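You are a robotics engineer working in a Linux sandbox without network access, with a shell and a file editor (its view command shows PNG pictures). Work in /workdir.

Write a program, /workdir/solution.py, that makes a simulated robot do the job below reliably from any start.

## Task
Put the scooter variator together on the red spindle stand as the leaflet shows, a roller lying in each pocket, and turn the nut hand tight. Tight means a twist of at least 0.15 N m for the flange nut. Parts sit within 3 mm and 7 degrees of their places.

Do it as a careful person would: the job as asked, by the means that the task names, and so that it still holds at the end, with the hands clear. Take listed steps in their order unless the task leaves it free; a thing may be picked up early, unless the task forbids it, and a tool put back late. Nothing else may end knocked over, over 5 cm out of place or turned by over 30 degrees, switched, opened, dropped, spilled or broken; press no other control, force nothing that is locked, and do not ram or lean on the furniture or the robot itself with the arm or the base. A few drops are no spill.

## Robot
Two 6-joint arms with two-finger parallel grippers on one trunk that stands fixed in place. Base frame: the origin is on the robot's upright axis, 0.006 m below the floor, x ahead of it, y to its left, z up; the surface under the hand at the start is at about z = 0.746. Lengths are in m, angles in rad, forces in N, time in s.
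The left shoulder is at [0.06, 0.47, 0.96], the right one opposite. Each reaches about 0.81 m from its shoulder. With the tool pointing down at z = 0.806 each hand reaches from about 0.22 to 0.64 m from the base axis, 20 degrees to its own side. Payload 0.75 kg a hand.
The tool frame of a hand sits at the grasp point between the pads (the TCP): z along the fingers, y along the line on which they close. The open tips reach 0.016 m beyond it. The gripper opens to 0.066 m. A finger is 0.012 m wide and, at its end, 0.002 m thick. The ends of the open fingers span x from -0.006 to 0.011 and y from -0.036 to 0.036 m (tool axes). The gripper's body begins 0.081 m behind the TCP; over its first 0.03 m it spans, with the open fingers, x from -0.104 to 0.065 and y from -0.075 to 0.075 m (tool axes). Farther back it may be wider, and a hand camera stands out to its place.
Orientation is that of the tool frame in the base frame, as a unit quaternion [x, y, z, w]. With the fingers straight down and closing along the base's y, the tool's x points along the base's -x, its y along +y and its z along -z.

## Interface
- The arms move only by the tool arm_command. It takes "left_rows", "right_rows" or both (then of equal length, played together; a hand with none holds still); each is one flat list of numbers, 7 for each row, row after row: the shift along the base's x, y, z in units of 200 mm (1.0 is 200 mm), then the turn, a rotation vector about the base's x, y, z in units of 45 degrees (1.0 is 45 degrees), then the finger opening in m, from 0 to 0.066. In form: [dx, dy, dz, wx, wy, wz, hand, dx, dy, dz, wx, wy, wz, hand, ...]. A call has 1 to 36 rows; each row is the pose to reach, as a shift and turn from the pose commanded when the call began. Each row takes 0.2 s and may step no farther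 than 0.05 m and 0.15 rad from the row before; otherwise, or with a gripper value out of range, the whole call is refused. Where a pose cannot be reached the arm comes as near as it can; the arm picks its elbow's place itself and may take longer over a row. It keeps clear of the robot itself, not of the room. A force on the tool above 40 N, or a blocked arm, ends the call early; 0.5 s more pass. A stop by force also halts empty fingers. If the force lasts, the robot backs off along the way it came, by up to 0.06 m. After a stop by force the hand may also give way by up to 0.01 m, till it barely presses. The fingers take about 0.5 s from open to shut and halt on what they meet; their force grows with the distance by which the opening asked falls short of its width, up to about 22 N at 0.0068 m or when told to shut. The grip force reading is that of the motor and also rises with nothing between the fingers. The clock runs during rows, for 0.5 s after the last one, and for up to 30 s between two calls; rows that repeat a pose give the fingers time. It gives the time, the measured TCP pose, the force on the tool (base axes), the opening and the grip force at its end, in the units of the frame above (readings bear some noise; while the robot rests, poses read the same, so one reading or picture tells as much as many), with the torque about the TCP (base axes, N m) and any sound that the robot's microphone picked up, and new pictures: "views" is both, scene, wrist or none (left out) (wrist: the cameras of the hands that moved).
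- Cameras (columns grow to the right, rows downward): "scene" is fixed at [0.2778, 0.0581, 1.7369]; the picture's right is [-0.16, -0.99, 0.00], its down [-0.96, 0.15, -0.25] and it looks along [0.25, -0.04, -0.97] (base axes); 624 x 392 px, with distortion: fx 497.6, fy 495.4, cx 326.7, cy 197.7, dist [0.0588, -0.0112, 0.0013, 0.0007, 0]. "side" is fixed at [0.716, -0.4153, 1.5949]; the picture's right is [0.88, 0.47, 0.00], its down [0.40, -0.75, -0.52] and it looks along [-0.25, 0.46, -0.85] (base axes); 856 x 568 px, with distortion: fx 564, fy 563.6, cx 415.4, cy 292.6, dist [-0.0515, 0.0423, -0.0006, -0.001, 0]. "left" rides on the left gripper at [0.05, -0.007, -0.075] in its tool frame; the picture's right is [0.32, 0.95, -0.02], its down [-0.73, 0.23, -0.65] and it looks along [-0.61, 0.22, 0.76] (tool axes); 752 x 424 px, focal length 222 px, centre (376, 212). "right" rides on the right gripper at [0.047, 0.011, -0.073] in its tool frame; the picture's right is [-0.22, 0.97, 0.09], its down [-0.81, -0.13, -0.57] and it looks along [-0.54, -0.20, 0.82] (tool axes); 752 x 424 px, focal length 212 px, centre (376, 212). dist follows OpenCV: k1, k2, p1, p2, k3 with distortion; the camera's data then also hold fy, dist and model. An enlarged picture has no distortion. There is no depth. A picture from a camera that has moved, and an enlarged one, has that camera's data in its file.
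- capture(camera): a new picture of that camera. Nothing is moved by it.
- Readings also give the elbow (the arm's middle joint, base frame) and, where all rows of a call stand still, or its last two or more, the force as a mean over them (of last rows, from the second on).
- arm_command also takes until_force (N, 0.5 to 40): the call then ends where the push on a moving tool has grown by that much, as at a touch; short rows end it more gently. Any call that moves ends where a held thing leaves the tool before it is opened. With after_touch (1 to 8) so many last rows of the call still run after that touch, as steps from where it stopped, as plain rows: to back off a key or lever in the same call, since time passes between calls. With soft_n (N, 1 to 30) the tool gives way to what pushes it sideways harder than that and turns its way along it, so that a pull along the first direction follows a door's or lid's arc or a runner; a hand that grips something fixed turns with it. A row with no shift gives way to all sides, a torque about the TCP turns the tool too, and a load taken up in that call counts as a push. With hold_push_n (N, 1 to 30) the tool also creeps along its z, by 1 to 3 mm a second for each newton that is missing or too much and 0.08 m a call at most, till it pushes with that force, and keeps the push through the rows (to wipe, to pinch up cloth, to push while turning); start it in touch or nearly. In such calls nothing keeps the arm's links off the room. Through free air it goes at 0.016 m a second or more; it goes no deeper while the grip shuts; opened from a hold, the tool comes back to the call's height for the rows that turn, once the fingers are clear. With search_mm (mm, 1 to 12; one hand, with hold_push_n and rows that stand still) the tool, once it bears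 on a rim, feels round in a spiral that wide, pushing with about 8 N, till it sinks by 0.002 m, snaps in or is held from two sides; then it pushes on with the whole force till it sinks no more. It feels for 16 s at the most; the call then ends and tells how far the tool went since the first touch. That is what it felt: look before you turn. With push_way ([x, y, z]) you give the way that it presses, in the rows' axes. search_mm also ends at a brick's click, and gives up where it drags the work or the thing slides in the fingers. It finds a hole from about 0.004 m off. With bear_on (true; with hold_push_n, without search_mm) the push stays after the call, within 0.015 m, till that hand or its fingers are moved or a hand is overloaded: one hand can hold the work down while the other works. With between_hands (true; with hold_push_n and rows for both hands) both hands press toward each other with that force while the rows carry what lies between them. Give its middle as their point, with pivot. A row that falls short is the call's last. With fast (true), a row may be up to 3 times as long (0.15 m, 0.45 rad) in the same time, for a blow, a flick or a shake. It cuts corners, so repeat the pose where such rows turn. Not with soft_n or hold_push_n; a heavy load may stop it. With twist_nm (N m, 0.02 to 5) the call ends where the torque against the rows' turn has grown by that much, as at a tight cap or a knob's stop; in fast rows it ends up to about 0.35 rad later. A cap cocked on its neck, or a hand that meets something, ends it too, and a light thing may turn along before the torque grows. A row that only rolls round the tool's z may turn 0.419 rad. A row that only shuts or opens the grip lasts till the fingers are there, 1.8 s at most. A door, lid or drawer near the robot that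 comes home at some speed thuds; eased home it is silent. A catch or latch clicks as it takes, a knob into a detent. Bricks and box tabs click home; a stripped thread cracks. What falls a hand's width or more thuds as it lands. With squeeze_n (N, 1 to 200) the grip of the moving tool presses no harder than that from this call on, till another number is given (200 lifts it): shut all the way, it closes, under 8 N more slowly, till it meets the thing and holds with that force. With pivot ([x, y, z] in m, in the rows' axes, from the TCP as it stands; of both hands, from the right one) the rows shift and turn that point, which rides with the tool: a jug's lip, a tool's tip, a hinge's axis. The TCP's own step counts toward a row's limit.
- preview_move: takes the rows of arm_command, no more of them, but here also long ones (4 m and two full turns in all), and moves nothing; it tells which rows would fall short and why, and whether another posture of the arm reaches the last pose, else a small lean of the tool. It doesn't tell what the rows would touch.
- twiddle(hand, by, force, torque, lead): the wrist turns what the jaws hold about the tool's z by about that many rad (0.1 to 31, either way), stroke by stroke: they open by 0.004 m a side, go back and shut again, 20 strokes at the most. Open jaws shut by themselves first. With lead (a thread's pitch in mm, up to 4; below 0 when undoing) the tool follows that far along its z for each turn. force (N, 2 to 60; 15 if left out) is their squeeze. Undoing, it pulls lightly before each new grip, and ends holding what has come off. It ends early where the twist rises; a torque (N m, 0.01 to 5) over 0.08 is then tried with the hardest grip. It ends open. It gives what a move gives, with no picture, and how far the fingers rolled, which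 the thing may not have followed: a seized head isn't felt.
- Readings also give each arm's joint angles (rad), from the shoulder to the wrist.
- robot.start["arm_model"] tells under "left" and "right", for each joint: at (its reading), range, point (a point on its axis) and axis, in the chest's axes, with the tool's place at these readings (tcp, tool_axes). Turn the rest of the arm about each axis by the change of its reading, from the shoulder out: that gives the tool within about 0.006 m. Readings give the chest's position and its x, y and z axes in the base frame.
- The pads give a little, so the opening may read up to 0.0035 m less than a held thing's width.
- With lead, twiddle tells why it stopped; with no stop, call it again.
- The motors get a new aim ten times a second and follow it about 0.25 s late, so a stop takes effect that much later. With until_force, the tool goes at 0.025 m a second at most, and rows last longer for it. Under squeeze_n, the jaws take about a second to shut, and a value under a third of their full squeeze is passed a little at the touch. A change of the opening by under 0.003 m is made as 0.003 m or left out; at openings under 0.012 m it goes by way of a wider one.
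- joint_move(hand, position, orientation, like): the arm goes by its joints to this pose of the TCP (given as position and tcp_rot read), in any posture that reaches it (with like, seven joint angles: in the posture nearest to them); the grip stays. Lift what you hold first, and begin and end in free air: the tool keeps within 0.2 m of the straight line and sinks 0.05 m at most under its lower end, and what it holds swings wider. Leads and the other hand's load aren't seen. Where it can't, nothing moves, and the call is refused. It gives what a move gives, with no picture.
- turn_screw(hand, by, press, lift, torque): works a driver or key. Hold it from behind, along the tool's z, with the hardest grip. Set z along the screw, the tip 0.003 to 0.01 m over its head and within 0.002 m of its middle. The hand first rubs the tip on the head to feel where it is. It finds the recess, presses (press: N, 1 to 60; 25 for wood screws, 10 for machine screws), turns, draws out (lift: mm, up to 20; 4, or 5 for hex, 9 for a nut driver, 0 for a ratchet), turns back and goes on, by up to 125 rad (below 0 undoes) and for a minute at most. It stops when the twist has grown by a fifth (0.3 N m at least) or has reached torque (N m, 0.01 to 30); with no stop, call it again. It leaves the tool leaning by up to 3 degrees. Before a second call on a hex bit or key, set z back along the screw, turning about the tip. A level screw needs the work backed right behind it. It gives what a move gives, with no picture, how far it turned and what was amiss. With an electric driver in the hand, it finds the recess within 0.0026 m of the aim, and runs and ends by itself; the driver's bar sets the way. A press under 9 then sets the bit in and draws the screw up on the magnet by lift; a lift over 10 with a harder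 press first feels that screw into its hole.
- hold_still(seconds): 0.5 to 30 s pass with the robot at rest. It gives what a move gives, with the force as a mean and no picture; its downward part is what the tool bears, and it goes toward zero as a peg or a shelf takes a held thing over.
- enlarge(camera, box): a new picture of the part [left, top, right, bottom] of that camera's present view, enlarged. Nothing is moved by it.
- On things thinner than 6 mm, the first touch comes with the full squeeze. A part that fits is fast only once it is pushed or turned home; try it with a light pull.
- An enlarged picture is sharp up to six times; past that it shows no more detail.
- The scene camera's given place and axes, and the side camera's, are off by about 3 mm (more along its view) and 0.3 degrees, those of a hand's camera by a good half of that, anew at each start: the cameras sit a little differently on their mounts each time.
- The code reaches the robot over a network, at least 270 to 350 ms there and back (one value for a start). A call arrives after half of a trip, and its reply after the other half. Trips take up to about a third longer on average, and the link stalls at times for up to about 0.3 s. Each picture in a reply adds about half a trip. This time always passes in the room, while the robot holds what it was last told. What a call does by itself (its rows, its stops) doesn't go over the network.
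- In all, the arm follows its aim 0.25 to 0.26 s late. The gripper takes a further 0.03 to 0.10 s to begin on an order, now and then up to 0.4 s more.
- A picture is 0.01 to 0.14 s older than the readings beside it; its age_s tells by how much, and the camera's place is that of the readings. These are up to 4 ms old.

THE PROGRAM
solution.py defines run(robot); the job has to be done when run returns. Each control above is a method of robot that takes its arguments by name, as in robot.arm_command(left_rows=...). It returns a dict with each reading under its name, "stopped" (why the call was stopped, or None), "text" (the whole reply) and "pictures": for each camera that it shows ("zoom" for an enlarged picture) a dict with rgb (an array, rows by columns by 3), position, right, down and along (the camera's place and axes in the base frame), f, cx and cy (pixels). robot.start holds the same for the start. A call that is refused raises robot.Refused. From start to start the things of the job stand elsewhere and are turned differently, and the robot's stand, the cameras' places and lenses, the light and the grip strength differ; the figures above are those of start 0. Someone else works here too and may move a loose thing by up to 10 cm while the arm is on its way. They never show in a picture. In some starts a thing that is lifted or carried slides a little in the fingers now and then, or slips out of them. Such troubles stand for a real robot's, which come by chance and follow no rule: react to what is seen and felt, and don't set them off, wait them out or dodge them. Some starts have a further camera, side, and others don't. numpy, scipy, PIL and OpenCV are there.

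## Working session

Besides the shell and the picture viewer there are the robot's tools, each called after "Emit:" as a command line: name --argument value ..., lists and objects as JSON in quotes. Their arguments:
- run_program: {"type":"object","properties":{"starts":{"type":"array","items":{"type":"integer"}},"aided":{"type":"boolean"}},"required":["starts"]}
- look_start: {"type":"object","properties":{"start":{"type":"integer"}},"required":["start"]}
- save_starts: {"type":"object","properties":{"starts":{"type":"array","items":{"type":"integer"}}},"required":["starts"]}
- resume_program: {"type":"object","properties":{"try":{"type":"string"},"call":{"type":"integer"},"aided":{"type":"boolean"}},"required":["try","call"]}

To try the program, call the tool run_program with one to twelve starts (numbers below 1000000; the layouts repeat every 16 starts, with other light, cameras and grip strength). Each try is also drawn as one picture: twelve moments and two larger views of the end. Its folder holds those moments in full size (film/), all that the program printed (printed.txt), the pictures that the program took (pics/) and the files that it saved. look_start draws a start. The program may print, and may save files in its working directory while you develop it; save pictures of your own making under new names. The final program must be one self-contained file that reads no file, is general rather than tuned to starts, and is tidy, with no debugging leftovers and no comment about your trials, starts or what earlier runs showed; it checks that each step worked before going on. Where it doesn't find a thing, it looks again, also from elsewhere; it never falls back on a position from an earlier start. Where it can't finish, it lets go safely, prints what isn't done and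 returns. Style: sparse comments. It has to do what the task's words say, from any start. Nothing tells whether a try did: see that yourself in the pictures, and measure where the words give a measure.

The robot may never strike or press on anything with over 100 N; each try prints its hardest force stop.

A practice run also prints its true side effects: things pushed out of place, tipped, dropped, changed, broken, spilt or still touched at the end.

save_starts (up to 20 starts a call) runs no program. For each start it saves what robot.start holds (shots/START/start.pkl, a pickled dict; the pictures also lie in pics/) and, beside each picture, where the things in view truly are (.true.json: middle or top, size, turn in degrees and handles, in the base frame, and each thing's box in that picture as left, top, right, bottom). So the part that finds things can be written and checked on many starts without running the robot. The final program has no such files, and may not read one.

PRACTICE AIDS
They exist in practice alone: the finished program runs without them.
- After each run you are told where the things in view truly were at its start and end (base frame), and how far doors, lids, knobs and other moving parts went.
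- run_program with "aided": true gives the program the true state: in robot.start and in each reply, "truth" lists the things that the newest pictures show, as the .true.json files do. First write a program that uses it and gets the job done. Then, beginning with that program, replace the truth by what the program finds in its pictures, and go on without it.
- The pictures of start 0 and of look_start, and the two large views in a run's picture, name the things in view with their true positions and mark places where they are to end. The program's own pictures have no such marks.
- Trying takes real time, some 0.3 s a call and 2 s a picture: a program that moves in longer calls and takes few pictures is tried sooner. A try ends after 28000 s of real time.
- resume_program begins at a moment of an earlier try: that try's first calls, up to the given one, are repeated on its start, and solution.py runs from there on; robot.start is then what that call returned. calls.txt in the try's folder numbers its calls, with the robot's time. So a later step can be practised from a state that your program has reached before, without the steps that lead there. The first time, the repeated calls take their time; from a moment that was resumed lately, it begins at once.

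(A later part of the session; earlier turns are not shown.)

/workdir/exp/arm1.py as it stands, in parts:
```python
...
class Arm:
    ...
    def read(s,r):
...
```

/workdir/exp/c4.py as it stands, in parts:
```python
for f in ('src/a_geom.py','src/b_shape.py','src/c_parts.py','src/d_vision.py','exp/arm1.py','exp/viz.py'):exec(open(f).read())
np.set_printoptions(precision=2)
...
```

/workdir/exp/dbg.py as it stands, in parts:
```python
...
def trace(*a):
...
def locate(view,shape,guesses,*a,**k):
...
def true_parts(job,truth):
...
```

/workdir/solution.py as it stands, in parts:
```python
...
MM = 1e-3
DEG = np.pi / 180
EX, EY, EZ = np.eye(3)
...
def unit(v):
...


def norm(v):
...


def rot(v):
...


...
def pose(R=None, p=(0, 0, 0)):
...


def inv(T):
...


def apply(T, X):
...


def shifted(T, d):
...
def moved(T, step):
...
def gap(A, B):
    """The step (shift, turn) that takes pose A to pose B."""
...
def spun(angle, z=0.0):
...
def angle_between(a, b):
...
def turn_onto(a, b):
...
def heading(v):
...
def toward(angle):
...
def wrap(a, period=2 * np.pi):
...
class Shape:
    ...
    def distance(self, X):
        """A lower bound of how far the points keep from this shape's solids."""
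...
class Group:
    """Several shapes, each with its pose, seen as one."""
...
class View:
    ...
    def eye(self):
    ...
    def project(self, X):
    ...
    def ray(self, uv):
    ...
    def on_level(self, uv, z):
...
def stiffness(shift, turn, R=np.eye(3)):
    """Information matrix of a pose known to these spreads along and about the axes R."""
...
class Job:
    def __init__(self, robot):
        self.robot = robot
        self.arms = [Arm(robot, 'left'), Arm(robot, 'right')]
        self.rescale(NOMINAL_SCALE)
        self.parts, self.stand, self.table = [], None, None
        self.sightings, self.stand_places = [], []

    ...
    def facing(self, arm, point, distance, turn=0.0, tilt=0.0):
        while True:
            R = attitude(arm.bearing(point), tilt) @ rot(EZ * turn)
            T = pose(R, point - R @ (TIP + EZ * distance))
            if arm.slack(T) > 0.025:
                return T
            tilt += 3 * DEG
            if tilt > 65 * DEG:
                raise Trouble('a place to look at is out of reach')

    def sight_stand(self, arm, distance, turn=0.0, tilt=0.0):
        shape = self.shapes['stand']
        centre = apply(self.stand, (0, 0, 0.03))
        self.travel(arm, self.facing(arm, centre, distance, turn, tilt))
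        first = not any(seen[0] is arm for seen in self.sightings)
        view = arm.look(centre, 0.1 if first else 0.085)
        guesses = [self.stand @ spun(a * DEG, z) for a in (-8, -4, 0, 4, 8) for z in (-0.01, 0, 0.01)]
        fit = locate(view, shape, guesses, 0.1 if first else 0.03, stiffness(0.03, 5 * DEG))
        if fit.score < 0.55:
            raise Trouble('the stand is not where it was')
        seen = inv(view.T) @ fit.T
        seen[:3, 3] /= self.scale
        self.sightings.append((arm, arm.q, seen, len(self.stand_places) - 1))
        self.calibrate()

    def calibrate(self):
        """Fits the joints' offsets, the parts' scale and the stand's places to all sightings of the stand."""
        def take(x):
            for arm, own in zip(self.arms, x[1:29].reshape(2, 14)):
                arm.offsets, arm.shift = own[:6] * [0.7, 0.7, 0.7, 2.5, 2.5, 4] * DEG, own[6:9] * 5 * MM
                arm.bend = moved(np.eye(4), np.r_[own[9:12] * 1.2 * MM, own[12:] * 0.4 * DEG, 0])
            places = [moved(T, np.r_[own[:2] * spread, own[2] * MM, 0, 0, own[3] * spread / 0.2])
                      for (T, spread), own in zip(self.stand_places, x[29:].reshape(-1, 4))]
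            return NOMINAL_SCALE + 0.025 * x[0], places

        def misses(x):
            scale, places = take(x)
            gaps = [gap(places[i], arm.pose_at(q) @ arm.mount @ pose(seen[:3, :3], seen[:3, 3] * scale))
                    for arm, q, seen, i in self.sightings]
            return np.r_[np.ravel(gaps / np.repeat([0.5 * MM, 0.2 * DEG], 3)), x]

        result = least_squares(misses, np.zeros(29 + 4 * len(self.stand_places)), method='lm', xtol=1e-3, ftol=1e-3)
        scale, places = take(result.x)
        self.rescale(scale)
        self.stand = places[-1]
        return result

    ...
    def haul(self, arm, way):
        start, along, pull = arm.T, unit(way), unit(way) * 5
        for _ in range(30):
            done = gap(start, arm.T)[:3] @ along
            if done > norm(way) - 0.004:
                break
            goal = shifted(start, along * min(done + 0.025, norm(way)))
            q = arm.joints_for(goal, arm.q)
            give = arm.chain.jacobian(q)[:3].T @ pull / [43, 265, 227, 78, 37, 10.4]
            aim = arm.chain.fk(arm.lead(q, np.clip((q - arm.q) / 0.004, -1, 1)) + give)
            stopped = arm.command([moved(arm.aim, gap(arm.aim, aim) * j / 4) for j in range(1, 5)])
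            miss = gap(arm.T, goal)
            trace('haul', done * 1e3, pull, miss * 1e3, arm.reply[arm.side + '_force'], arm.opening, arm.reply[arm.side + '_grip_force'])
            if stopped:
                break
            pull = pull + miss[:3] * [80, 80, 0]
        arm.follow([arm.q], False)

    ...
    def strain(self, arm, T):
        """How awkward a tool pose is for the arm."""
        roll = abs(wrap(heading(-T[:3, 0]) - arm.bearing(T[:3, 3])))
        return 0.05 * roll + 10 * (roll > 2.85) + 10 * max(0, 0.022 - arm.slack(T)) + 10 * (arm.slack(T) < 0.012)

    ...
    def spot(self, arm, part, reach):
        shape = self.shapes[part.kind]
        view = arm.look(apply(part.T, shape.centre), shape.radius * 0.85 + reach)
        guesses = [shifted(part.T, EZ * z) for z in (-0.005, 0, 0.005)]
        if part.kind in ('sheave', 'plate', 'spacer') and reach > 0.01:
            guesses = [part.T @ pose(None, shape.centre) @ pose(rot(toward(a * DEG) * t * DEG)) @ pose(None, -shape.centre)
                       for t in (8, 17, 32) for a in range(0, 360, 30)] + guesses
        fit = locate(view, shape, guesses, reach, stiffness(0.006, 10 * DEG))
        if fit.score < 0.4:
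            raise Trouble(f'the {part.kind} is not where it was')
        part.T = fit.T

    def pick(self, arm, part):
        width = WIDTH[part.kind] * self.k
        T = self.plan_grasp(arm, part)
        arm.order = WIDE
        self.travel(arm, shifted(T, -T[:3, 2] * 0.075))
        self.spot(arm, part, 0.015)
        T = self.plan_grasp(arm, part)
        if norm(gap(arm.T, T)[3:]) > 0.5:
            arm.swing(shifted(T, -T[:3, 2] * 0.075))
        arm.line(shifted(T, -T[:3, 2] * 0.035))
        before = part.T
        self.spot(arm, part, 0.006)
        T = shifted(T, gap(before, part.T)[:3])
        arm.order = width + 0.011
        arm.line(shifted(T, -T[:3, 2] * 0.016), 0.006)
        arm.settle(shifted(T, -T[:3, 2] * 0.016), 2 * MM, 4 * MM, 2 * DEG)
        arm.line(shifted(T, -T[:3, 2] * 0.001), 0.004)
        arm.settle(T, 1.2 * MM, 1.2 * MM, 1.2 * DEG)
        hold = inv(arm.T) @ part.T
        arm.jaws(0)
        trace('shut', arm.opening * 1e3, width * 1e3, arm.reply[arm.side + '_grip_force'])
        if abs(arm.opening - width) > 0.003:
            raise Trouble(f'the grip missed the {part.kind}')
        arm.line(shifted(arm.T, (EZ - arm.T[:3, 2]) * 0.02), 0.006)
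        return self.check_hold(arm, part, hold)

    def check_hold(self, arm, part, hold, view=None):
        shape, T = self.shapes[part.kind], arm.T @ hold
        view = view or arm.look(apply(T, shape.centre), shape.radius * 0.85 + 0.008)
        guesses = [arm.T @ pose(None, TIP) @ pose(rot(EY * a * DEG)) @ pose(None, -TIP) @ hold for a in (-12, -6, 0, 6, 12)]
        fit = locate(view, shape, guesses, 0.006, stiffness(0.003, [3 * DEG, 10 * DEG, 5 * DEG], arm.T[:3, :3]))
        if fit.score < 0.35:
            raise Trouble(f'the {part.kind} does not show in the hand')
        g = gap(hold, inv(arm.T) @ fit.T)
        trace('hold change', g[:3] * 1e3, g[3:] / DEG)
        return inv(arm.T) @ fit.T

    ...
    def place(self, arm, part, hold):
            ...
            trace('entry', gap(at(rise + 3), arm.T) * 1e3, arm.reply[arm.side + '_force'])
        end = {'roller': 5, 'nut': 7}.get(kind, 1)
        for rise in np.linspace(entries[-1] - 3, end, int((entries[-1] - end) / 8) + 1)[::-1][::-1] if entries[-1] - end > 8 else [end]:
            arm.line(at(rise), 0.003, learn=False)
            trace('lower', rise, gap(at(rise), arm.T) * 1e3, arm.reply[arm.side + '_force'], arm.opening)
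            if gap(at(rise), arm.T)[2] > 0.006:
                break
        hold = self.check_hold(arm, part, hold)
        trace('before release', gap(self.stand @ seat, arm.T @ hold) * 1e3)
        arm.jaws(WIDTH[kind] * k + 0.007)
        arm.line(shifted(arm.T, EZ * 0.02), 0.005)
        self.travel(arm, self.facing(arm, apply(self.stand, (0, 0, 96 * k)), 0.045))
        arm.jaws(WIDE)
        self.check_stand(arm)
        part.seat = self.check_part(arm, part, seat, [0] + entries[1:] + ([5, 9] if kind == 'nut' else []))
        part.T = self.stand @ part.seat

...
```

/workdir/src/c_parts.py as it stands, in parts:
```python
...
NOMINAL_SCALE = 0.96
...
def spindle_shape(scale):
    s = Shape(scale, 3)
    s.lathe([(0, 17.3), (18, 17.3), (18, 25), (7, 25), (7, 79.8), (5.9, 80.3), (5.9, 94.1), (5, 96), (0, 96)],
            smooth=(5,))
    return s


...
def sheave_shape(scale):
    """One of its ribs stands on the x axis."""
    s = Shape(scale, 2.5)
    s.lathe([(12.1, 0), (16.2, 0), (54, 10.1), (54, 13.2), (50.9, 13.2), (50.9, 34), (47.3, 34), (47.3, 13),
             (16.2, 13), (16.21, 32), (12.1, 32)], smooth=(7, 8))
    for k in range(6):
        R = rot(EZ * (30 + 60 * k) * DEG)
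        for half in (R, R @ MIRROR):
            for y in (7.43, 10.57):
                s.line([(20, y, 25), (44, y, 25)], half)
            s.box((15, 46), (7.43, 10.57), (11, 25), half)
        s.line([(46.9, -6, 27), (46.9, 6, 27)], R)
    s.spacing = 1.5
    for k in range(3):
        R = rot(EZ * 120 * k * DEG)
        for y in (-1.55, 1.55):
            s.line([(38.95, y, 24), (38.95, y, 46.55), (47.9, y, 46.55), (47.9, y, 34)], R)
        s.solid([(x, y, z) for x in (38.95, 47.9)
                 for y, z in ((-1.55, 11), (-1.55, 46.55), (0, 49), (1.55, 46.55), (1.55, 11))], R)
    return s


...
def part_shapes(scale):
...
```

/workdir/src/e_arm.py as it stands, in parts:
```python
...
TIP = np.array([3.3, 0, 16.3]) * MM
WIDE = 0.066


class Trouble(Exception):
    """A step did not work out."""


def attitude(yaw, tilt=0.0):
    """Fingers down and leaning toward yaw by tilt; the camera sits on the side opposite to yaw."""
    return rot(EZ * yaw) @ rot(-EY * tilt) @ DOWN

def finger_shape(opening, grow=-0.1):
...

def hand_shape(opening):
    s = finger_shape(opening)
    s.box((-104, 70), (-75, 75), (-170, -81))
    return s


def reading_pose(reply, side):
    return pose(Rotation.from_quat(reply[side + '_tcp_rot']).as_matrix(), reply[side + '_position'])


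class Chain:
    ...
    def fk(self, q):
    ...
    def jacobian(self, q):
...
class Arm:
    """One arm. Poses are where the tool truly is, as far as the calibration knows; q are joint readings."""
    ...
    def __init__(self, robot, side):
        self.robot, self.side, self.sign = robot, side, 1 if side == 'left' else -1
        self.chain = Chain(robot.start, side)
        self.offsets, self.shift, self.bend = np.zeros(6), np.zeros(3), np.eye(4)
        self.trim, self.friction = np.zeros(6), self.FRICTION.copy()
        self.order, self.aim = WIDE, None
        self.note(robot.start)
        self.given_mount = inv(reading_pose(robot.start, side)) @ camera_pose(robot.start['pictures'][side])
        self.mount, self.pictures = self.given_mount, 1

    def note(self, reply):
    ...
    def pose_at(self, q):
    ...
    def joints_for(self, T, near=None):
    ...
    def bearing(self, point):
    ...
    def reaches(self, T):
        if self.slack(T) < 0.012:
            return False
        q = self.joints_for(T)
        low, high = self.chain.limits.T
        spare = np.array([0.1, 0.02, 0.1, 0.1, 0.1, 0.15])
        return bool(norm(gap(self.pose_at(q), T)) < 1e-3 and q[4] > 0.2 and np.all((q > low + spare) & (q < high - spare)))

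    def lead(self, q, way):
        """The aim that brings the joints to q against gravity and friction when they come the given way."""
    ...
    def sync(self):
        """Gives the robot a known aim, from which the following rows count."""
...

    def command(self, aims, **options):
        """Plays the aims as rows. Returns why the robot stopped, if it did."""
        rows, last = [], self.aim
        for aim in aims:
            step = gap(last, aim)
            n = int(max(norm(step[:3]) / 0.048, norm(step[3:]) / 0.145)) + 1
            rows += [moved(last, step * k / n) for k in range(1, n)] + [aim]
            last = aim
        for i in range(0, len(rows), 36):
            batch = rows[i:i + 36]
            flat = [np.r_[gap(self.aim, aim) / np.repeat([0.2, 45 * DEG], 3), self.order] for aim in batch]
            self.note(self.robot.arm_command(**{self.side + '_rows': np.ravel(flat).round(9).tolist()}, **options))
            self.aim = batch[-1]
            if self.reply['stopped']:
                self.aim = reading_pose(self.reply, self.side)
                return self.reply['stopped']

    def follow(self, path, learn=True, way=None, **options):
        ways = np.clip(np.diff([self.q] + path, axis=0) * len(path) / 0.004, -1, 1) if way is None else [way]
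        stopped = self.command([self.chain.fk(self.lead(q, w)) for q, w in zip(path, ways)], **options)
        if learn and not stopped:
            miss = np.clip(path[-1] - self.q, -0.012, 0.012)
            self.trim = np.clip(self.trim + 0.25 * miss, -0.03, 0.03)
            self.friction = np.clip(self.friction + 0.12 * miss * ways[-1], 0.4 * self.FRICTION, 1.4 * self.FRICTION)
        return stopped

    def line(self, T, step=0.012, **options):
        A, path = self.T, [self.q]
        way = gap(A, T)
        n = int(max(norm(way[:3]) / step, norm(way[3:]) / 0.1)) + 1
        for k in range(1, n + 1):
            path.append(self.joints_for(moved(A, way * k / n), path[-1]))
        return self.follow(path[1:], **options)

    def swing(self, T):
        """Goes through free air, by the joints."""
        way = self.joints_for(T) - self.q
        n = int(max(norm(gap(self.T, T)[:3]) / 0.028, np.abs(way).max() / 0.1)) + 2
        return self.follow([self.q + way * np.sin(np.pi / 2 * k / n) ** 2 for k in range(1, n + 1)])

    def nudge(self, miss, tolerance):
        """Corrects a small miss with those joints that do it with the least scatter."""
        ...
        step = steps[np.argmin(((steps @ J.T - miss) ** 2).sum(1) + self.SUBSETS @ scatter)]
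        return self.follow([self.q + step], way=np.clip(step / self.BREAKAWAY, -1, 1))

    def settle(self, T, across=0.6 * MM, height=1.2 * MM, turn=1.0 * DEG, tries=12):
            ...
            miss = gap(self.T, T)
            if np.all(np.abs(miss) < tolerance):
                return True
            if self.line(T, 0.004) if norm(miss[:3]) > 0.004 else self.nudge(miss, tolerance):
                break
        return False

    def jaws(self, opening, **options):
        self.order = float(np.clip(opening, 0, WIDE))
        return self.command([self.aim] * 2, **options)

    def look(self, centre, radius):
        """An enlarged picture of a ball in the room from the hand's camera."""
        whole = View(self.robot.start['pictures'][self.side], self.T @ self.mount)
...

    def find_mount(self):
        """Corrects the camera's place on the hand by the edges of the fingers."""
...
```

View /workdir/pics/a.png

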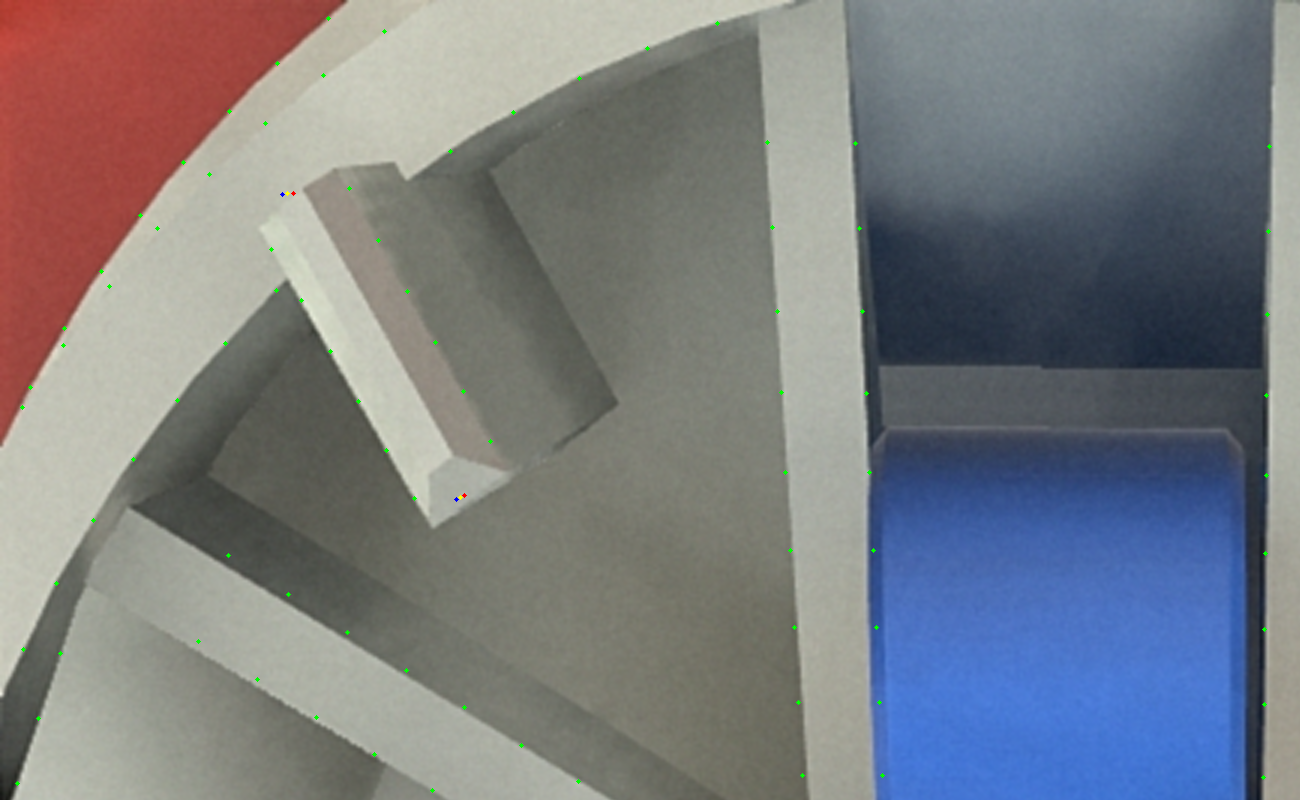

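```bash
cd /workdir && cat > exp/ed.py <<'E'
def sub(f,a,b):
    f='/workdir/'+f;s=open(f).read();assert s.count(a)==1,(f,s.count(a),a);open(f,'w').write(s.replace(a,b))
def between(f,a,b,new):
    f='/workdir/'+f;s=open(f).read();i=s.index(a);j=s.index(b,i+1) if b else len(s);open(f,'w').write(s[:i]+new+s[j:])
E
python3 - <<'E'
exec(open('/workdir/exp/ed.py').read())
between('src/c_parts.py',"            s.line([(38.95, y, 24)","    return s",'''            s.line([(38.95, y, 24), (38.95, y, 46), (47.9, y, 46), (47.9, y, 34)], R)
        s.box((38.95, 47.9), (-1.55, 1.55), (11, 46), R)
''')
f='src/e_arm.py'
between(f,'def hand_shape','def reading_pose','''def hand_shape(opening):
    s = finger_shape(opening)
    for box in HAND:
        s.box(*box)
    return s


''')
sub(f,"WIDE = 0.066\n","""WIDE = 0.066
HAND = [((-32, 32), (-75, 75), (-200, -81)), ((32, 66), (-28, 28), (-95, -74)), ((-112, -32), (-28, 28), (-135, -95))]
HAND_CORNERS = np.array([(x, y, z) for xs, ys, zs in HAND for x in xs for y in ys for z in zs]) * MM
""")
sub(f,'''    """A step did not work out."""
''','''    """A step did not work out."""


class Stopped(Trouble):
    """The robot ended a move early."""
''')
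sub(f,"q[4] > 0.2 and np.all(","q[4] > 0.2 and abs(q[3]) < 1.3\n                    and np.all(")
between(f,'    def command(','    def nudge','''    def command(self, aims, **options):
        rows, last = [], self.aim
        for aim in aims:
            step = gap(last, aim)
            n = int(max(norm(step[:3]) / 0.048, norm(step[3:]) / 0.145)) + 1
            rows += [moved(last, step * k / n) for k in range(1, n)] + [aim]
            last = aim
        for i in range(0, len(rows), 36):
            batch = rows[i:i + 36]
            flat = [np.r_[gap(self.aim, aim) / np.repeat([0.2, 45 * DEG], 3), self.order] for aim in batch]
            self.note(self.robot.arm_command(**{self.side + '_rows': np.ravel(flat).round(9).tolist()}, **options))
            self.aim = batch[-1]
            if self.reply['stopped']:
                self.aim = reading_pose(self.reply, self.side)
                raise Stopped(self.reply['stopped'])

    def follow(self, path, learn=True, way=None, **options):
        ways = np.clip(np.diff([self.q] + path, axis=0) * len(path) / 0.004, -1, 1) if way is None else [way]
        self.command([self.chain.fk(self.lead(q, w)) for q, w in zip(path, ways)], **options)
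        if learn:
            miss = np.clip(path[-1] - self.q, -0.012, 0.012)
            self.trim = np.clip(self.trim + 0.25 * miss, -0.03, 0.03)
            self.friction = np.clip(self.friction + 0.12 * miss * ways[-1], 0.4 * self.FRICTION, 1.4 * self.FRICTION)

    def line(self, T, step=0.012, **options):
        A, path = self.T, [self.q]
        way = gap(A, T)
        n = int(max(norm(way[:3]) / step, norm(way[3:]) / 0.1)) + 1
        for k in range(1, n + 1):
            path.append(self.joints_for(moved(A, way * k / n), path[-1]))
        self.follow(path[1:], **options)

    def swing(self, T, step=0.026):
        """Goes straight through free air, easing in and out, and turns the tool the way its joints allow."""
        start, way, path = self.T[:3, 3], self.joints_for(T) - self.q, []
        n = int(max(norm(T[:3, 3] - start) / step, np.abs(way).max() / 0.09)) + 2
        for share in np.sin(np.pi / 2 * np.arange(1, n + 1) / n) ** 2:
            q = self.q + way * share
            A = pose(self.pose_at(q)[:3, :3], start + (T[:3, 3] - start) * share)
            path.append(self.joints_for(self.within_reach(A, 0.01), q))
        self.follow(path)

    def within_reach(self, T, slack=0.02):
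        while self.slack(T) < slack:
            T = shifted(T, -0.002 * toward(self.bearing(T[:3, 3])))
        return T

''')
sub(f,"        return self.follow([self.q + step]","        self.follow([self.q + step]")
between(f,'            if np.all(np.abs(miss) < tolerance)','    def look(','''            if np.all(np.abs(miss) < tolerance):
                return
            if norm(miss[:3]) > 0.004:
                self.line(T, 0.004)
            else:
                self.nudge(miss, tolerance)

    def jaws(self, opening):
        self.order = float(np.clip(opening, 0, WIDE))
        self.command([self.aim] * 2)

''')
E
cat > src/h_job.py <<'E'


# ---------------------------------------------------------------- the job

WORK_PLACE = np.array([0.32, 0.0])
STEPS = ['boss', 'sheave'] + ['roller'] * 6 + ['plate'] + ['piece'] * 3 + ['spacer', 'nut']
LEVEL = {'boss': 25, 'sheave': 25, 'roller': 47, 'plate': 60, 'piece': 54.5, 'spacer': 76, 'nut': 85}
ENTRIES = {'boss': [71], 'sheave': [71, 35], 'roller': [12], 'plate': [36, 20], 'piece': [17.5, 8],
           'spacer': [20, 4], 'nut': [11]}
WIDTH = {'boss': 24, 'sheave': 32.4, 'roller': 14, 'plate': 26, 'piece': 19, 'spacer': 26, 'nut': 19}
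PINCH = {'boss': (0, 0, 27), 'sheave': (0, 0, 27), 'roller': (0, 0, 0), 'plate': (0, 0, 10), 'piece': (-0.5, 0, 11.5),
         'spacer': (0, 0, 5), 'nut': (0, 0, 6)}
LEAN = {'boss': 42, 'sheave': 20, 'roller': 90, 'plate': 38, 'piece': 15, 'spacer': 30, 'nut': 3}
RESTS = {'boss': [EZ, EX], 'sheave': [EZ], 'roller': [EX, EZ], 'plate': [EZ], 'spacer': [EZ, EX],
         'piece': [EZ, EX, -EX, EY, -EY, -EZ], 'nut': [EZ, unit(np.array([1, 0, -0.28])), -EZ]}
ROUND = ('boss', 'roller', 'spacer')


class Part:
    def __init__(self, kind, T):
        self.kind, self.T = kind, T
        self.hold = self.seat = None


class Job:
    def __init__(self, robot):
        self.robot = robot
        self.arms = [Arm(robot, 'left'), Arm(robot, 'right')]
        self.rescale(NOMINAL_SCALE)
        self.loose, self.fitted, self.held = [], [], None
        self.arm, self.stand, self.spin, self.table = self.arms[0], None, 0.0, 0.746
        self.sightings, self.stand_places = [], []

    def rescale(self, scale):
        self.scale, self.k, self.shapes = scale, scale * MM, part_shapes(scale)

    @property
    def axle(self):
        """The stand's frame, turned with the sheave."""
        return pose(rot(EZ * self.spin), self.stand[:3, 3])

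    def on_stand(self, kind):
        return [part for part in self.fitted if part.kind == kind]

    def middle(self, part):
        return apply(part.T, self.shapes[part.kind].centre)

    # ------------------------------------------------------------ getting about

    def park(self, arm):
        self.travel(arm, pose(attitude(-arm.sign * 70 * DEG), [0.2, arm.sign * 0.33, 1.0]))

    def travel(self, arm, T, height=0.16, step=0.026):
        def raised(A):
            return arm.within_reach(shifted(A, EZ * max(0, self.table + height - A[2, 3])), 0.012)

        if arm.T[2, 3] < self.table + height - 0.01:
            arm.line(raised(arm.T), 0.7 * step)
        arm.swing(raised(T), step)
        if norm(gap(arm.T, T)[:3]) > 0.01:
            arm.line(T, 0.6 * step)

    def facing(self, arm, point, distance, turn=0.0, tilt=0.0):
        while tilt < 65 * DEG:
            R = attitude(arm.bearing(point), tilt) @ rot(EZ * turn)
            T = pose(R, point - R @ (TIP + EZ * distance))
            if arm.slack(T) > 0.025:
                return T
            tilt += 3 * DEG
        raise Trouble('a place to look at is out of reach')

    def overlook(self, arm, point, radius):
        """A picture of a spot from well above, with the fingers out of the way."""
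        for tilt in np.arange(0, 65, 3) * DEG:
            R = attitude(arm.bearing(point), tilt)
            T = pose(R, point - R @ (arm.mount[:3, 3] + 0.32 * rot(-EY * 13 * DEG) @ EZ))
            if arm.slack(T) > 0.03:
                break
        self.travel(arm, T)
        return arm.look(point, radius)

    # ------------------------------------------------------------ the stand

    def assembly(self, but=None):
        foot = (self.shapes['spindle'], np.eye(4)) if self.on_stand('sheave') else (self.shapes['stand'], np.eye(4))
        return Group([foot] + [(self.shapes[p.kind], p.seat) for p in self.fitted if p.kind != 'roller' and p is not but])

    def note_stand(self, T):
        self.spin = heading(T[:3, 0])
        self.stand = pose(self.stand[:3, :3] if self.on_stand('sheave') else rot(EZ * self.spin), T[:3, 3])
        for part in self.fitted:
            part.T = self.axle @ part.seat

    def find_stand(self, arm):
        near = [] if self.stand is None else [self.stand[:2, 3]]
        for x, y in near + [(0.5, 0), (0.38, 0), (0.6, 0), (0.5, 0.15), (0.5, -0.15), (0.28, 0)]:
            wide = self.overlook(arm, np.array([x, y, self.table]), 1)
            for point in red_patches(wide, self.table + 0.015)[:3]:
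                view = arm.look(point + 0.015 * EZ, 0.1)
                guesses = [pose(rot(EZ * a * DEG), wide.on_level(wide.project(point), point[2] + z) - 0.015 * EZ)
                           for a in range(0, 120 if self.on_stand('sheave') else 90, 5) for z in (-0.024, 0, 0.024)]
                fit = locate(view, self.assembly(), guesses, 0.04, stiffness(0.03, 5 * DEG), 8)
                if fit.score > 0.55 and fit.count > 150:
                    self.note_stand(fit.T)
                    return
        raise Trouble('the stand is nowhere to be seen')

    def sight_stand(self, arm, distance, turn=0.0, tilt=0.0):
        for _ in range(3):
            centre = apply(self.stand, (0, 0, 0.03))
            self.travel(arm, self.facing(arm, centre, distance, turn, tilt))
            first = not any(seen[0] is arm for seen in self.sightings)
            view = arm.look(centre, 0.1 if first else 0.085)
            guesses = [self.stand @ spun(a * DEG, z) for a in range(-12, 13, 4) for z in (-0.01, 0, 0.01)]
            fit = locate(view, self.shapes['stand'], guesses, 0.06 if first else 0.03, stiffness(0.03, 5 * DEG))
            if fit.score > 0.55:
                seen = inv(view.T) @ fit.T
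                seen[:3, 3] /= self.scale
                self.sightings.append((arm, arm.q, seen, len(self.stand_places) - 1))
                return self.calibrate()
            self.find_stand(arm)
            self.stand_places.append(self.stand)
        raise Trouble('the stand does not show clearly')

    def calibrate(self):
        """Fits the joints' offsets, the parts' scale and the stand's places to all sightings of the stand."""
        def take(x):
            for arm, own in zip(self.arms, x[2:30].reshape(2, 14)):
                arm.offsets, arm.shift = own[:6] * [0.7, 0.7, 0.7, 2.5, 2.5, 4] * DEG, own[6:9] * 5 * MM
                arm.bend = moved(np.eye(4), np.r_[own[9:12] * 1.2 * MM, own[12:] * 0.4 * DEG, 0])
            places = [moved(T, np.r_[own[:2] * 0.1, self.table + 0.05 * x[1] - T[2, 3], 0, 0, own[2]])
                      for T, own in zip(self.stand_places, x[30:].reshape(-1, 3))]
            return NOMINAL_SCALE + 0.025 * x[0], places

        def misses(x):
            scale, places = take(x)
            gaps = [gap(places[i], arm.pose_at(q) @ arm.mount @ pose(seen[:3, :3], seen[:3, 3] * scale))
                    for arm, q, seen, i in self.sightings]
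            return np.r_[np.ravel(gaps / np.repeat([0.5 * MM, 0.2 * DEG], 3)), x]

        result = least_squares(misses, np.zeros(30 + 3 * len(self.stand_places)), method='lm', xtol=1e-3, ftol=1e-3)
        scale, places = take(result.x)
        trace('cal', 2 * result.cost, scale, places[-1][:3, 3] * 1e3)
        self.rescale(scale)
        self.note_stand(places[-1])
        self.table = self.stand[2, 3]

    def drag(self, arm, goal):
        point = apply(self.stand, (0, 0, (69 if self.fitted else 38) * self.k))
        way = np.r_[goal[:2] - point[:2], 0]
        options = []
        for yaw in arm.bearing(point) + np.arange(-90, 91, 5) * DEG:
            for tilt in np.arange(0, 43, 3) * DEG:
                R, skew = attitude(yaw, tilt), abs(toward(yaw) @ unit(way))
                past = toward(yaw) * 0.014 * np.sin(tilt)
                options.append((skew + 0.5 * tilt + 3 * max(0, tilt - 33 * DEG), skew, pose(R, point + past - R @ TIP)))
        _, skew, T = next(o for o in sorted(options, key=lambda o: o[0]) if arm.reaches(o[2]) and arm.reaches(shifted(o[2], way)))
        trace('drag', skew, angle_between(T[:3, 2], -EZ) / DEG)
        arm.order = 0.045
        self.travel(arm, shifted(T, -T[:3, 2] * 0.09))
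        arm.line(shifted(T, -T[:3, 2] * 0.02))
        arm.line(T, 0.005)
        arm.settle(T, 1.5 * MM, 2 * MM, 2 * DEG)
        arm.jaws(0)
        start = arm.T
        if arm.opening > 0.008:
            self.haul(arm, way * min(1, 0.02 / max(skew, 0.01) / norm(way)))
        self.note_stand(shifted(self.axle, np.r_[gap(start, arm.T)[:2], 0]))
        self.stand_places.append(self.stand)
        arm.jaws(WIDE)
        arm.line(shifted(arm.T, -arm.T[:3, 2] * 0.09))

    def haul(self, arm, way):
        start, along, pull = arm.T, unit(way), unit(way) * 5
        for _ in range(30):
            done = gap(start, arm.T)[:3] @ along
            if done > norm(way) - 0.004:
                break
            goal = shifted(start, along * min(done + 0.025, norm(way)))
            q = arm.joints_for(goal, arm.q)
            give = arm.chain.jacobian(q)[:3].T @ pull / [43, 265, 227, 78, 37, 10.4]
            aim = arm.chain.fk(arm.lead(q, np.clip((q - arm.q) / 0.004, -1, 1)) + give)
            arm.command([moved(arm.aim, gap(arm.aim, aim) * j / 4) for j in range(1, 5)])
            pull = pull + gap(arm.T, goal)[:3] * [80, 80, 40]
        arm.follow([arm.q], False)

    def check_stand(self, arm, *blockers):
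        view = arm.look(apply(self.stand, (0, 0, 0.055)), 0.07)
        view.blockers += blockers
        guesses = [self.axle @ spun(a * DEG) for a in (-6, 0, 6)]
        fit = locate(view, self.assembly(), guesses, 0.015, stiffness(0.004, [0.3 * DEG, 0.3 * DEG, 5 * DEG]), 2)
        if fit.score < 0.45:
            raise Trouble('the stand is not where it was')
        self.note_stand(fit.T)
        return view

    def visit_stand(self, arm, *blockers):
        arm.order = WIDE
        self.travel(arm, self.facing(arm, apply(self.stand, (0, 0, 96 * self.k)), 0.045), 0.14)
        return self.check_stand(arm, *blockers)

    def use(self, arm):
        if arm is not self.arm:
            self.park(self.arm)
            self.arm = arm
            self.visit_stand(arm)
        return arm

    # ------------------------------------------------------------ choosing a grip

    def upended(self, arm, kind, T):
        """The same pose of a round part, taken with its upper or nearer end as its top and its y axis level."""
        centre = self.shapes[kind].centre
        up = EZ - 0.3 * toward(arm.bearing(T[:3, 3]))
        z = T[:3, 2] * np.sign(T[:3, 2] @ up)
        y = unit(np.cross(z, up if z[2] > 0.99 else EZ))
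        return pose(np.c_[np.cross(y, z), y, z], apply(T, centre)) @ pose(None, -centre)

    def grips(self, kind):
        """Ways to pinch a part: closing axis, width and whether the part can be put in when held so."""
        if kind == 'roller':
            return [(EZ, 14, True), (-EZ, 14, True)] + [(toward(a * DEG), 18, False) for a in range(0, 360, 30)]
        if kind == 'piece':
            return [(EY, 19, True), (-EY, 19, True), (EX, 11, False), (-EX, 11, False)]
        angles = {'nut': range(0, 360, 60), 'sheave': range(30, 360, 60)}.get(kind, range(0, 360, 15))
        return [(toward(a * DEG), WIDTH[kind], True) for a in angles]

    def seats(self, kind):
        """The free places for such a part in the axle's frame."""
        level = LEVEL[kind] * self.k
        if kind == 'roller':
            seats = [spun(a * DEG, level) @ pose(rot(EZ * flip) @ rot(-EY * 90 * DEG), EX * 28 * self.k)
                     for a in range(30, 360, 60) for flip in (0, np.pi)]
        elif kind == 'piece':
            seats = [spun(a * DEG, level) @ pose(None, EX * 40.4 * self.k) for a in (0, 120, 240)]
        else:
            return [spun(a * DEG, level) for a in range(0, 360, 120 if kind == 'plate' else 15)]
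        return [seat for seat in seats if all(norm(gap(seat, p.seat)[:3]) > 0.012 for p in self.on_stand(kind))]

    def strain(self, arm, T, roll=0.0):
        """How awkward a tool pose is for the arm."""
        turn, slack = wrap(heading(-T[:3, 0]) - arm.bearing(T[:3, 3])), arm.slack(T)
        return 0.05 * abs(turn - roll) + 10 * max(0, 0.022 - slack) + 10 * (abs(turn) > 2.8 or slack < 0.012)

    def best_seat(self, arm, kind, hold):
        rise, roll = EZ * (ENTRIES[kind][0] + 10) * self.k, 2.7 * (kind == 'nut')
        return min(((self.strain(arm, shifted(self.axle @ seat @ inv(hold), rise), roll), seat)
                    for seat in self.seats(kind)), key=lambda option: option[0])

    def obstacles(self, but):
        things = [('stand', self.stand)] + [(p.kind, p.T) for p in self.loose + self.fitted if p is not but]
        return np.vstack([apply(T, self.shapes[kind].points[::3]) for kind, T in things])

    def crowding(self, T, hand, obstacles):
        """What the hand lacks of a safe distance from the table and from other things."""
        low = apply(T, HAND_CORNERS)[:, 2].min() - self.table
        return max(0, 0.004 - hand.distance(apply(inv(T), obstacles))) + 5 * max(0, 0.018 - low)

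    def plan_grasp(self, arm, part):
        """The tool's pose for a grasp, the width there, and whether the part can go straight to its seat."""
        kind, options = part.kind, []
        point = apply(part.T, np.array(PINCH[kind]) * self.k) + 1.5 * MM * EZ * (kind == 'roller')
        top = part.T[:3, :3] @ RESTS[kind][0]
        for axis, width, fitting in self.grips(kind):
            y = part.T[:3, :3] @ axis
            for tilt in np.arange(-51, 52, 3) * DEG if abs(y[2]) < 0.6 else ():
                z = rot(y * tilt) @ unit(y * y[2] - EZ)
                R = np.c_[np.cross(y, z), y, z]
                T = pose(R, point - R @ (TIP * [kind != 'nut', 1, 1]))
                lean = abs(np.arcsin(z @ part.T[:3, 2])) if kind == 'roller' else angle_between(z, -top)
                direct = fitting and lean <= LEAN[kind] * DEG
                cost = lean + 0.3 * angle_between(z, -EZ) + self.strain(arm, T) + (not direct) + 0.2 * (not fitting)
                if not direct and lean < 45 * DEG:
                    cost += 0.8 * (45 * DEG - lean)
                options.append((cost, T, width * self.k, direct))
        hands = {width: hand_shape(width + 0.01) for width in {option[2] for option in options}}
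        obstacles, best, least = self.obstacles(part), None, 8
        for cost, T, width, direct in sorted(options, key=lambda option: option[0]):
            if cost > least:
                break
            cost += 150 * self.crowding(T, hands[width], obstacles)
            if cost < least and direct:
                cost += min(self.best_seat(arm, kind, self.levelled(kind, inv(T) @ part.T))[0], 2)
            if cost < least and arm.reaches(T):
                best, least = (T, width, direct), cost
        if best is None:
            raise Trouble(f'the {kind} is out of reach')
        trace('grasp', kind, least, angle_between(best[0][:3, 2], -EZ) / DEG, arm.joints_for(best[0]), best[1:], self.crowding(best[0], hands[best[1]], obstacles))
        return best

    def levelled(self, kind, hold):
        """A roller counts as turned about its axis so that the fingers come from its top."""
        return hold @ spun(heading(-hold[2, :3])) if kind == 'roller' else hold

    # ------------------------------------------------------------ picking

    def spot(self, arm, part, reach):
        shape = self.shapes[part.kind]
        view = arm.look(self.middle(part), shape.radius * 0.85 + reach)
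        guesses = [shifted(part.T, unit(view.eye - self.middle(part)) * d) for d in (-0.005, 0, 0.005)]
        fit = locate(view, shape, guesses, reach, stiffness(0.006, 10 * DEG))
        if fit.score < 0.4:
            raise Trouble(f'the {part.kind} is not where it was')
        part.T = self.upended(arm, part.kind, fit.T) if part.kind in ROUND else fit.T

    def inspect(self, arm, part):
        shape, centre = self.shapes[part.kind], self.middle(part)
        arm.order = WIDE
        self.travel(arm, self.facing(arm, centre + 0.02 * toward(arm.bearing(centre)), 0.085))
        view = arm.look(centre, shape.radius * 0.85 + 0.018)
        fit = locate(view, shape, resting_poses(part.kind, shape, view, centre, self.table), 0.018, stiffness(0.008, 10 * DEG), 12)
        if fit.score < 0.45:
            raise Trouble(f'the {part.kind} is not where it was')
        part.T = self.upended(arm, part.kind, fit.T) if part.kind in ROUND else fit.T

    def pick(self, arm, part):
        T = self.plan_grasp(arm, part)[0]
        arm.swing(shifted(T, -T[:3, 2] * 0.035 + 0.04 * EZ) if arm.slack(T) > 0.03 else shifted(T, -T[:3, 2] * 0.08))
        arm.line(shifted(T, -T[:3, 2] * 0.035))
        self.spot(arm, part, 0.008)
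        again, width, direct = self.plan_grasp(arm, part)
        if norm(gap(T, again)[3:]) > 0.4:
            arm.line(shifted(T, -T[:3, 2] * 0.08))
            arm.swing(shifted(again, -again[:3, 2] * 0.08))
        T, arm.order = again, width + 0.01
        arm.line(shifted(T, -T[:3, 2] * 0.016), 0.006)
        arm.settle(shifted(T, -T[:3, 2] * 0.016), 2 * MM, 4 * MM, 2 * DEG)
        arm.line(shifted(T, -T[:3, 2] * 0.001), 0.004)
        arm.settle(T, (0.5 if part.kind == 'nut' else 1.2) * MM, 1.2 * MM, 1.2 * DEG)
        part.hold = inv(arm.T) @ part.T
        arm.jaws(0)
        trace('shut', arm.opening * 1e3, width * 1e3, arm.reply[arm.side + '_grip_force'])
        if abs(arm.opening - width) > 0.003:
            raise Trouble(f'the grip missed the {part.kind}')
        self.held = part
        arm.line(shifted(arm.T, (EZ - arm.T[:3, 2]) * 0.012), 0.005)
        self.check_hold(arm, part)
        return direct

    def check_hold(self, arm, part):
        shape, before = self.shapes[part.kind], part.hold
        view = arm.look(apply(arm.T @ before, shape.centre), shape.radius * 0.85 + 0.008)
        view.blockers.append((self.assembly(), self.axle))
        guesses = [arm.T @ pose(rot(EY * a * DEG), TIP) @ pose(None, -TIP) @ before for a in (-12, -6, 0, 6, 12)]
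        fit = locate(view, shape, guesses, 0.006, stiffness(0.002, [3 * DEG, 10 * DEG, 5 * DEG], arm.T[:3, :3]))
        if fit.score > 0.45 and fit.count > 40:
            hold = inv(arm.T) @ fit.T
            if part.kind in ROUND:
                hold[:3, :3] = turn_onto(before[:3, 2], hold[:3, 2]) @ before[:3, :3]
            trace('hold change', gap(before, hold)[:3] * 1e3, gap(before, hold)[3:] / DEG)
            part.hold = hold
        part.hold = self.levelled(part.kind, part.hold)

    def carry(self, arm, part, T):
        """Takes the held part to a tool pose, no higher than the things on the way call for."""
        shape, obstacles = self.shapes[part.kind], self.obstacles(part)
        hang = max(A[2, 3] - apply(A @ part.hold, shape.points)[:, 2].min() for A in (arm.T, T))
        for stop in (shifted(T, np.r_[unit(arm.T[:2, 3] - T[:2, 3]) * (0.09 + shape.radius), 0]), T):
            way = np.linspace(arm.T[:2, 3], stop[:2, 3], 20)
            near = np.linalg.norm(obstacles[:, None, :2] - way, axis=2).min(1) < shape.radius + 0.025
            height = obstacles[near, 2].max(initial=self.table + 0.025) + hang + 0.015
            if stop is not T:
                stop[2, 3] = height
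            self.travel(arm, arm.within_reach(stop, 0.012), height - self.table, 0.018)

    def set_down(self, arm, part):
        """Puts the held part on the mat within easy reach, as nearly upright as the grip allows."""
        shape, obstacles, hand = self.shapes[part.kind], self.obstacles(part), hand_shape(WIDE / 2)
        spots = [np.array([x, arm.sign * y, self.table]) for x in (0.31, 0.27) for y in (0.15, 0.19, 0.24)]
        spot = max(spots, key=lambda p: min(np.linalg.norm((obstacles - p)[:, :2], axis=1).min(), shape.radius + 0.05))
        ups = [rot(EZ * a * DEG) @ up for up in RESTS[part.kind] for a in range(0, 360, 60 if part.kind == 'nut' else 360)]
        options = []
        for up in ups:
            for yaw in np.arange(0, 360, 15) * DEG:
                R = rot(EZ * yaw) @ upright(up)
                rest = pose(R, spot - R @ shape.centre * [1, 1, 0] - EZ * (shape.points @ up).min())
                T = rest @ inv(part.hold)
                if T[2, 2] < -0.55:
                    options.append((angle_between(up, ups[0]) + self.strain(arm, T) + 30 * self.crowding(T, hand, obstacles), T, rest))
        for _, T, rest in sorted(options, key=lambda option: option[0]):
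            if arm.reaches(T):
                break
        else:
            raise Trouble(f'the {part.kind} cannot be put down')
        trace('set down', angle_between(T[:3, 2], -EZ) / DEG, arm.joints_for(T), rest[2, :3])
        self.carry(arm, part, shifted(T, 0.015 * EZ))
        arm.line(shifted(T, 0.001 * EZ), 0.003)
        self.press(arm, T)
        part.T, self.held = rest, None
        arm.jaws(arm.opening + 0.012)
        arm.line(shifted(arm.T, -arm.T[:3, 2] * 0.04), 0.006)

    # ------------------------------------------------------------ placing

    def press(self, arm, T):
        """Lowers the tool to a pose, with a light push if it is held up. Returns the height that remains."""
        extra = 0.0
        while extra < 0.0085:
            high = arm.T[2, 3] - T[2, 3]
            if high < 0.0008:
                break
            goal = max(high - 0.008, 0) if not extra else max(high - 0.003, 0) - extra
            arm.line(shifted(T, EZ * goal), 0.003, learn=False)
            left = arm.T[2, 3] - T[2, 3]
            trace('press', goal * 1e3, gap(T, arm.T) * 1e3, arm.reply[arm.side + '_force'], arm.opening)
            extra = extra + 0.003 if high - left < 0.0015 else 0.0
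        return arm.T[2, 3] - T[2, 3]

    def place(self, arm, part):
        k, kind, shape = self.k, part.kind, self.shapes[part.kind]
        seat, entries = self.best_seat(arm, kind, part.hold)[1], ENTRIES[kind]

        def at(rise):
            return self.axle @ shifted(seat, EZ * rise * k) @ inv(part.hold)

        self.carry(arm, part, at(entries[0] + 12))
        ends = [rise + 3 for rise in entries[1:]] + [{'roller': 5, 'nut': 7}.get(kind, 0)]
        for entry, end in zip(entries, ends):
            for attempt in range(5):
                if attempt or kind == 'piece':
                    arm.line(at(entry + 5), 0.004)
                if attempt or entry == entries[0]:
                    self.check_hold(arm, part)
                    if kind not in ('sheave', 'plate'):
                        self.check_stand(arm, (shape, arm.T @ part.hold))
                aside = toward(attempt * 2.1) * 0.8 * MM * (attempt > 1)
                arm.settle(shifted(at(entry + 3), aside), 0.5 * MM, 1.8 * MM)
                trace('entry', entry, gap(at(entry + 3), arm.T) * 1e3, arm.reply[arm.side + '_force'])
                if self.press(arm, shifted(at(end), aside)) < 2 * MM or kind == 'nut':
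                    break
            else:
                raise Trouble(f'the {kind} does not go in')
        self.check_hold(arm, part)
        trace('before release', gap(self.axle @ seat, arm.T @ part.hold) * 1e3)
        if kind == 'nut':
            return
        self.held = None
        arm.jaws(WIDTH[kind] * k + 0.007)
        arm.line(shifted(arm.T, EZ * 0.025), 0.005)
        self.confirm(arm, part, seat)

    def confirm(self, arm, part, seat):
        shape = self.shapes[part.kind]
        view = self.visit_stand(arm, (shape, self.axle @ seat))
        if part.kind != 'roller':
            T = self.axle @ seat
            view = arm.look(apply(T, shape.centre), shape.radius * 0.85 + 0.008)
            view.blockers.append((self.assembly(), self.axle))
            guesses = [shifted(T, EZ * z * self.k) for z in [0] + ENTRIES[part.kind][1:]]
            fit = locate(view, shape, guesses, 0.004, stiffness([0.0005, 0.0005, 0.003], 5 * DEG))
            trace('RESULT', part.kind, fit.score, gap(T, fit.T)[:3] * 1e3, gap(T, fit.T)[3:] / DEG)
            if part.kind == 'sheave':
                self.spin, seat = heading(fit.T[:3, 0]), spun(0, seat[2, 3])
            if part.kind == 'plate':
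                seat = spun(heading(fit.T[:3, 0]) - self.spin, seat[2, 3])
        part.seat, part.T = seat, self.axle @ seat
        self.loose.remove(part)
        self.fitted.append(part)
E
cat > src/g_survey.py <<'E'


# ---------------------------------------------------------------- finding things

def red_patches(view, level):
    """Middles of the red patches on a level, those most like the stand's base in area first."""
    r, g, b = cv2.split(cv2.GaussianBlur(view.rgb, (0, 0), 1).astype(np.float32))
    red = ((r > 1.7 * g + 10) & (g - b < 0.2 * (r - g))).astype(np.uint8)
    found = []
    for outline in cv2.findContours(red, cv2.RETR_EXTERNAL, cv2.CHAIN_APPROX_SIMPLE)[0]:
        corners = cv2.convexHull(outline)[:, 0]
        if cv2.contourArea(corners) > 200 and all(view.ray(uv)[2] < -0.2 for uv in corners):
            m = cv2.moments(np.float32([view.on_level(uv, level)[:2] / MM for uv in corners]))
            found.append((abs(np.log(m['m00'] / 120 ** 2)), np.array([m['m10'] / m['m00'] * MM, m['m01'] / m['m00'] * MM, level])))
    return [point for _, point in sorted(found, key=lambda item: item[0])]


def upright(up):
    """The turn that points a part's direction up."""
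    return rot(EX * np.pi) if up[2] < -0.999 else turn_onto(up, EZ)


def resting_poses(kind, shape, view, point, table):
    """The ways in which a part that shows toward a point may lie: on the table, on a board or across its edge."""
    spins = {'sheave': range(0, 120, 8), 'plate': range(0, 120, 12), 'nut': range(0, 60, 15), 'piece': range(0, 360, 12)}
    turns = [rot(EZ * a * DEG) for a in spins.get(kind, [0])]
    leans = {'sheave': (9, 18), 'plate': (9,), 'spacer': (20, 35), 'nut': (20, 35)}.get(kind, ())
    turns += [rot(toward(a * DEG) * lean * DEG) @ R for lean in leans for a in range(0, 360, 40) for R in turns]
    ups = [up for up in RESTS[kind] if up[2] < 1] + [unit(np.array([0, y, 1])) for y in (-2, 2) if kind == 'piece']
    turns += [rot(EZ * a * DEG) @ upright(up) for up in ups for a in range(0, 180 if kind in ROUND else 360, 12)]
    poses = []
    for R in turns:
        height = -((shape.points - shape.centre) @ R[2]).min()
        poses.append(pose(R, view.on_level(view.project(point), table + 0.006 + height) - R @ shape.centre))
    return poses
E
cat > exp/main2.py <<'E'
def save(job,name):
    for a in job.arms:a.robot=None
    r,job.robot=job.robot,None
    d={k:v for k,v in job.__dict__.items() if k not in('shapes','arms','arm','loose','fitted','held','sightings','robot')}
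    d['_arms']=[{k:v for k,v in a.__dict__.items() if k not in('chain','robot','reply')} for a in job.arms]
    d['_chain']=[a.chain.__dict__ for a in job.arms]
    d['_parts']=[[p.__dict__ for p in L] for L in(job.loose,job.fitted)]
    d['_held']=job.loose.index(job.held) if job.held else None;d['_arm']=job.arms.index(job.arm)
    d['_pics']={s:{k:v for k,v in r.start['pictures'][s].items() if k!='rgb'} for s in('left','right')}
    pickle.dump(d,open('state_%04d_%s.pkl'%(NC[0],name),'wb'))
    job.robot=r
    for a in job.arms:a.robot=r
def main(job):
    P=true_parts(job,job.robot.truth);truth=job.robot.truth
    for a in job.arms:a.sync();job.park(a)
    for x in job.arms:
        x.jaws(.035);trace(x.find_mount(),gap(x.given_mount,x.mount)*1e3);x.order=WIDE
    job.find_stand(job.arm)
    a=min(job.arms,key=lambda a:norm(a.chain.shoulder-job.stand[:3,3]))
    if a is not job.arm:job.park(job.arm);job.arm=a
    job.stand_places=[job.stand]
    job.sight_stand(a,.17);job.sight_stand(a,.10)
    off=job.stand[:3,3]-P[0].T[:3,3];trace('frame offset',off*1e3)
    for i in range(6):
        if norm(job.stand[:2,3]-WORK_PLACE)<.015:break
        job.drag(a,WORK_PLACE);job.sight_stand(a,.11)
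    tiles=[]
    for x in sorted(job.arms,key=lambda x:x is not a):
        for d,t,tl in((.16,0,0),(.10,-110,0),(.10,110,0),(.12,0,25),(.085,0,0)):job.sight_stand(x,d,t*DEG,tl*DEG)
        for b,ds in((42,(.35,.47,.59,.71)),(17,(.71,.59,.47,.35))):
            for d in ds:
                p=x.chain.shoulder+toward(-x.sign*b*DEG)*d;p[2]=job.table
                v=job.overlook(x,p,.095);tiles.append(dict(side=x.side,png=cv2.imencode('.png',v.rgb)[1],f=v.f,c=v.c,T=v.T,tool=x.T,opening=x.opening))
        job.park(x)
    pickle.dump(dict(tiles=tiles,truth=truth,table=job.table,scale=job.scale,stand=job.stand),open('tiles.pkl','wb'))
    job.loose=P[1:]
    for p in job.loose:p.T=shifted(p.T,EZ*(job.table-P[0].T[2,3]))
    job.arm=job.arms[1]
    for kind in STEPS:
        a=job.use(job.arms[kind in('roller','piece')])
        p=min((p for p in job.loose if p.kind==kind),key=lambda p:norm(p.T[:3,3]-a.chain.shoulder))
        trace('=====',kind);save(job,kind)
        for i in range(4):
            job.inspect(a,p)
            if job.pick(a,p):break
            job.set_down(a,p)
        job.place(a,p)
    save(job,'end')
E
cat src/*.py exp/dbg.py exp/main2.py > solution.py; python3 -m pyflakes solution.py 2>/dev/null | head; python3 -c "compile(open('solution.py').read(),'s','exec')"
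```

```text
(no output)
```

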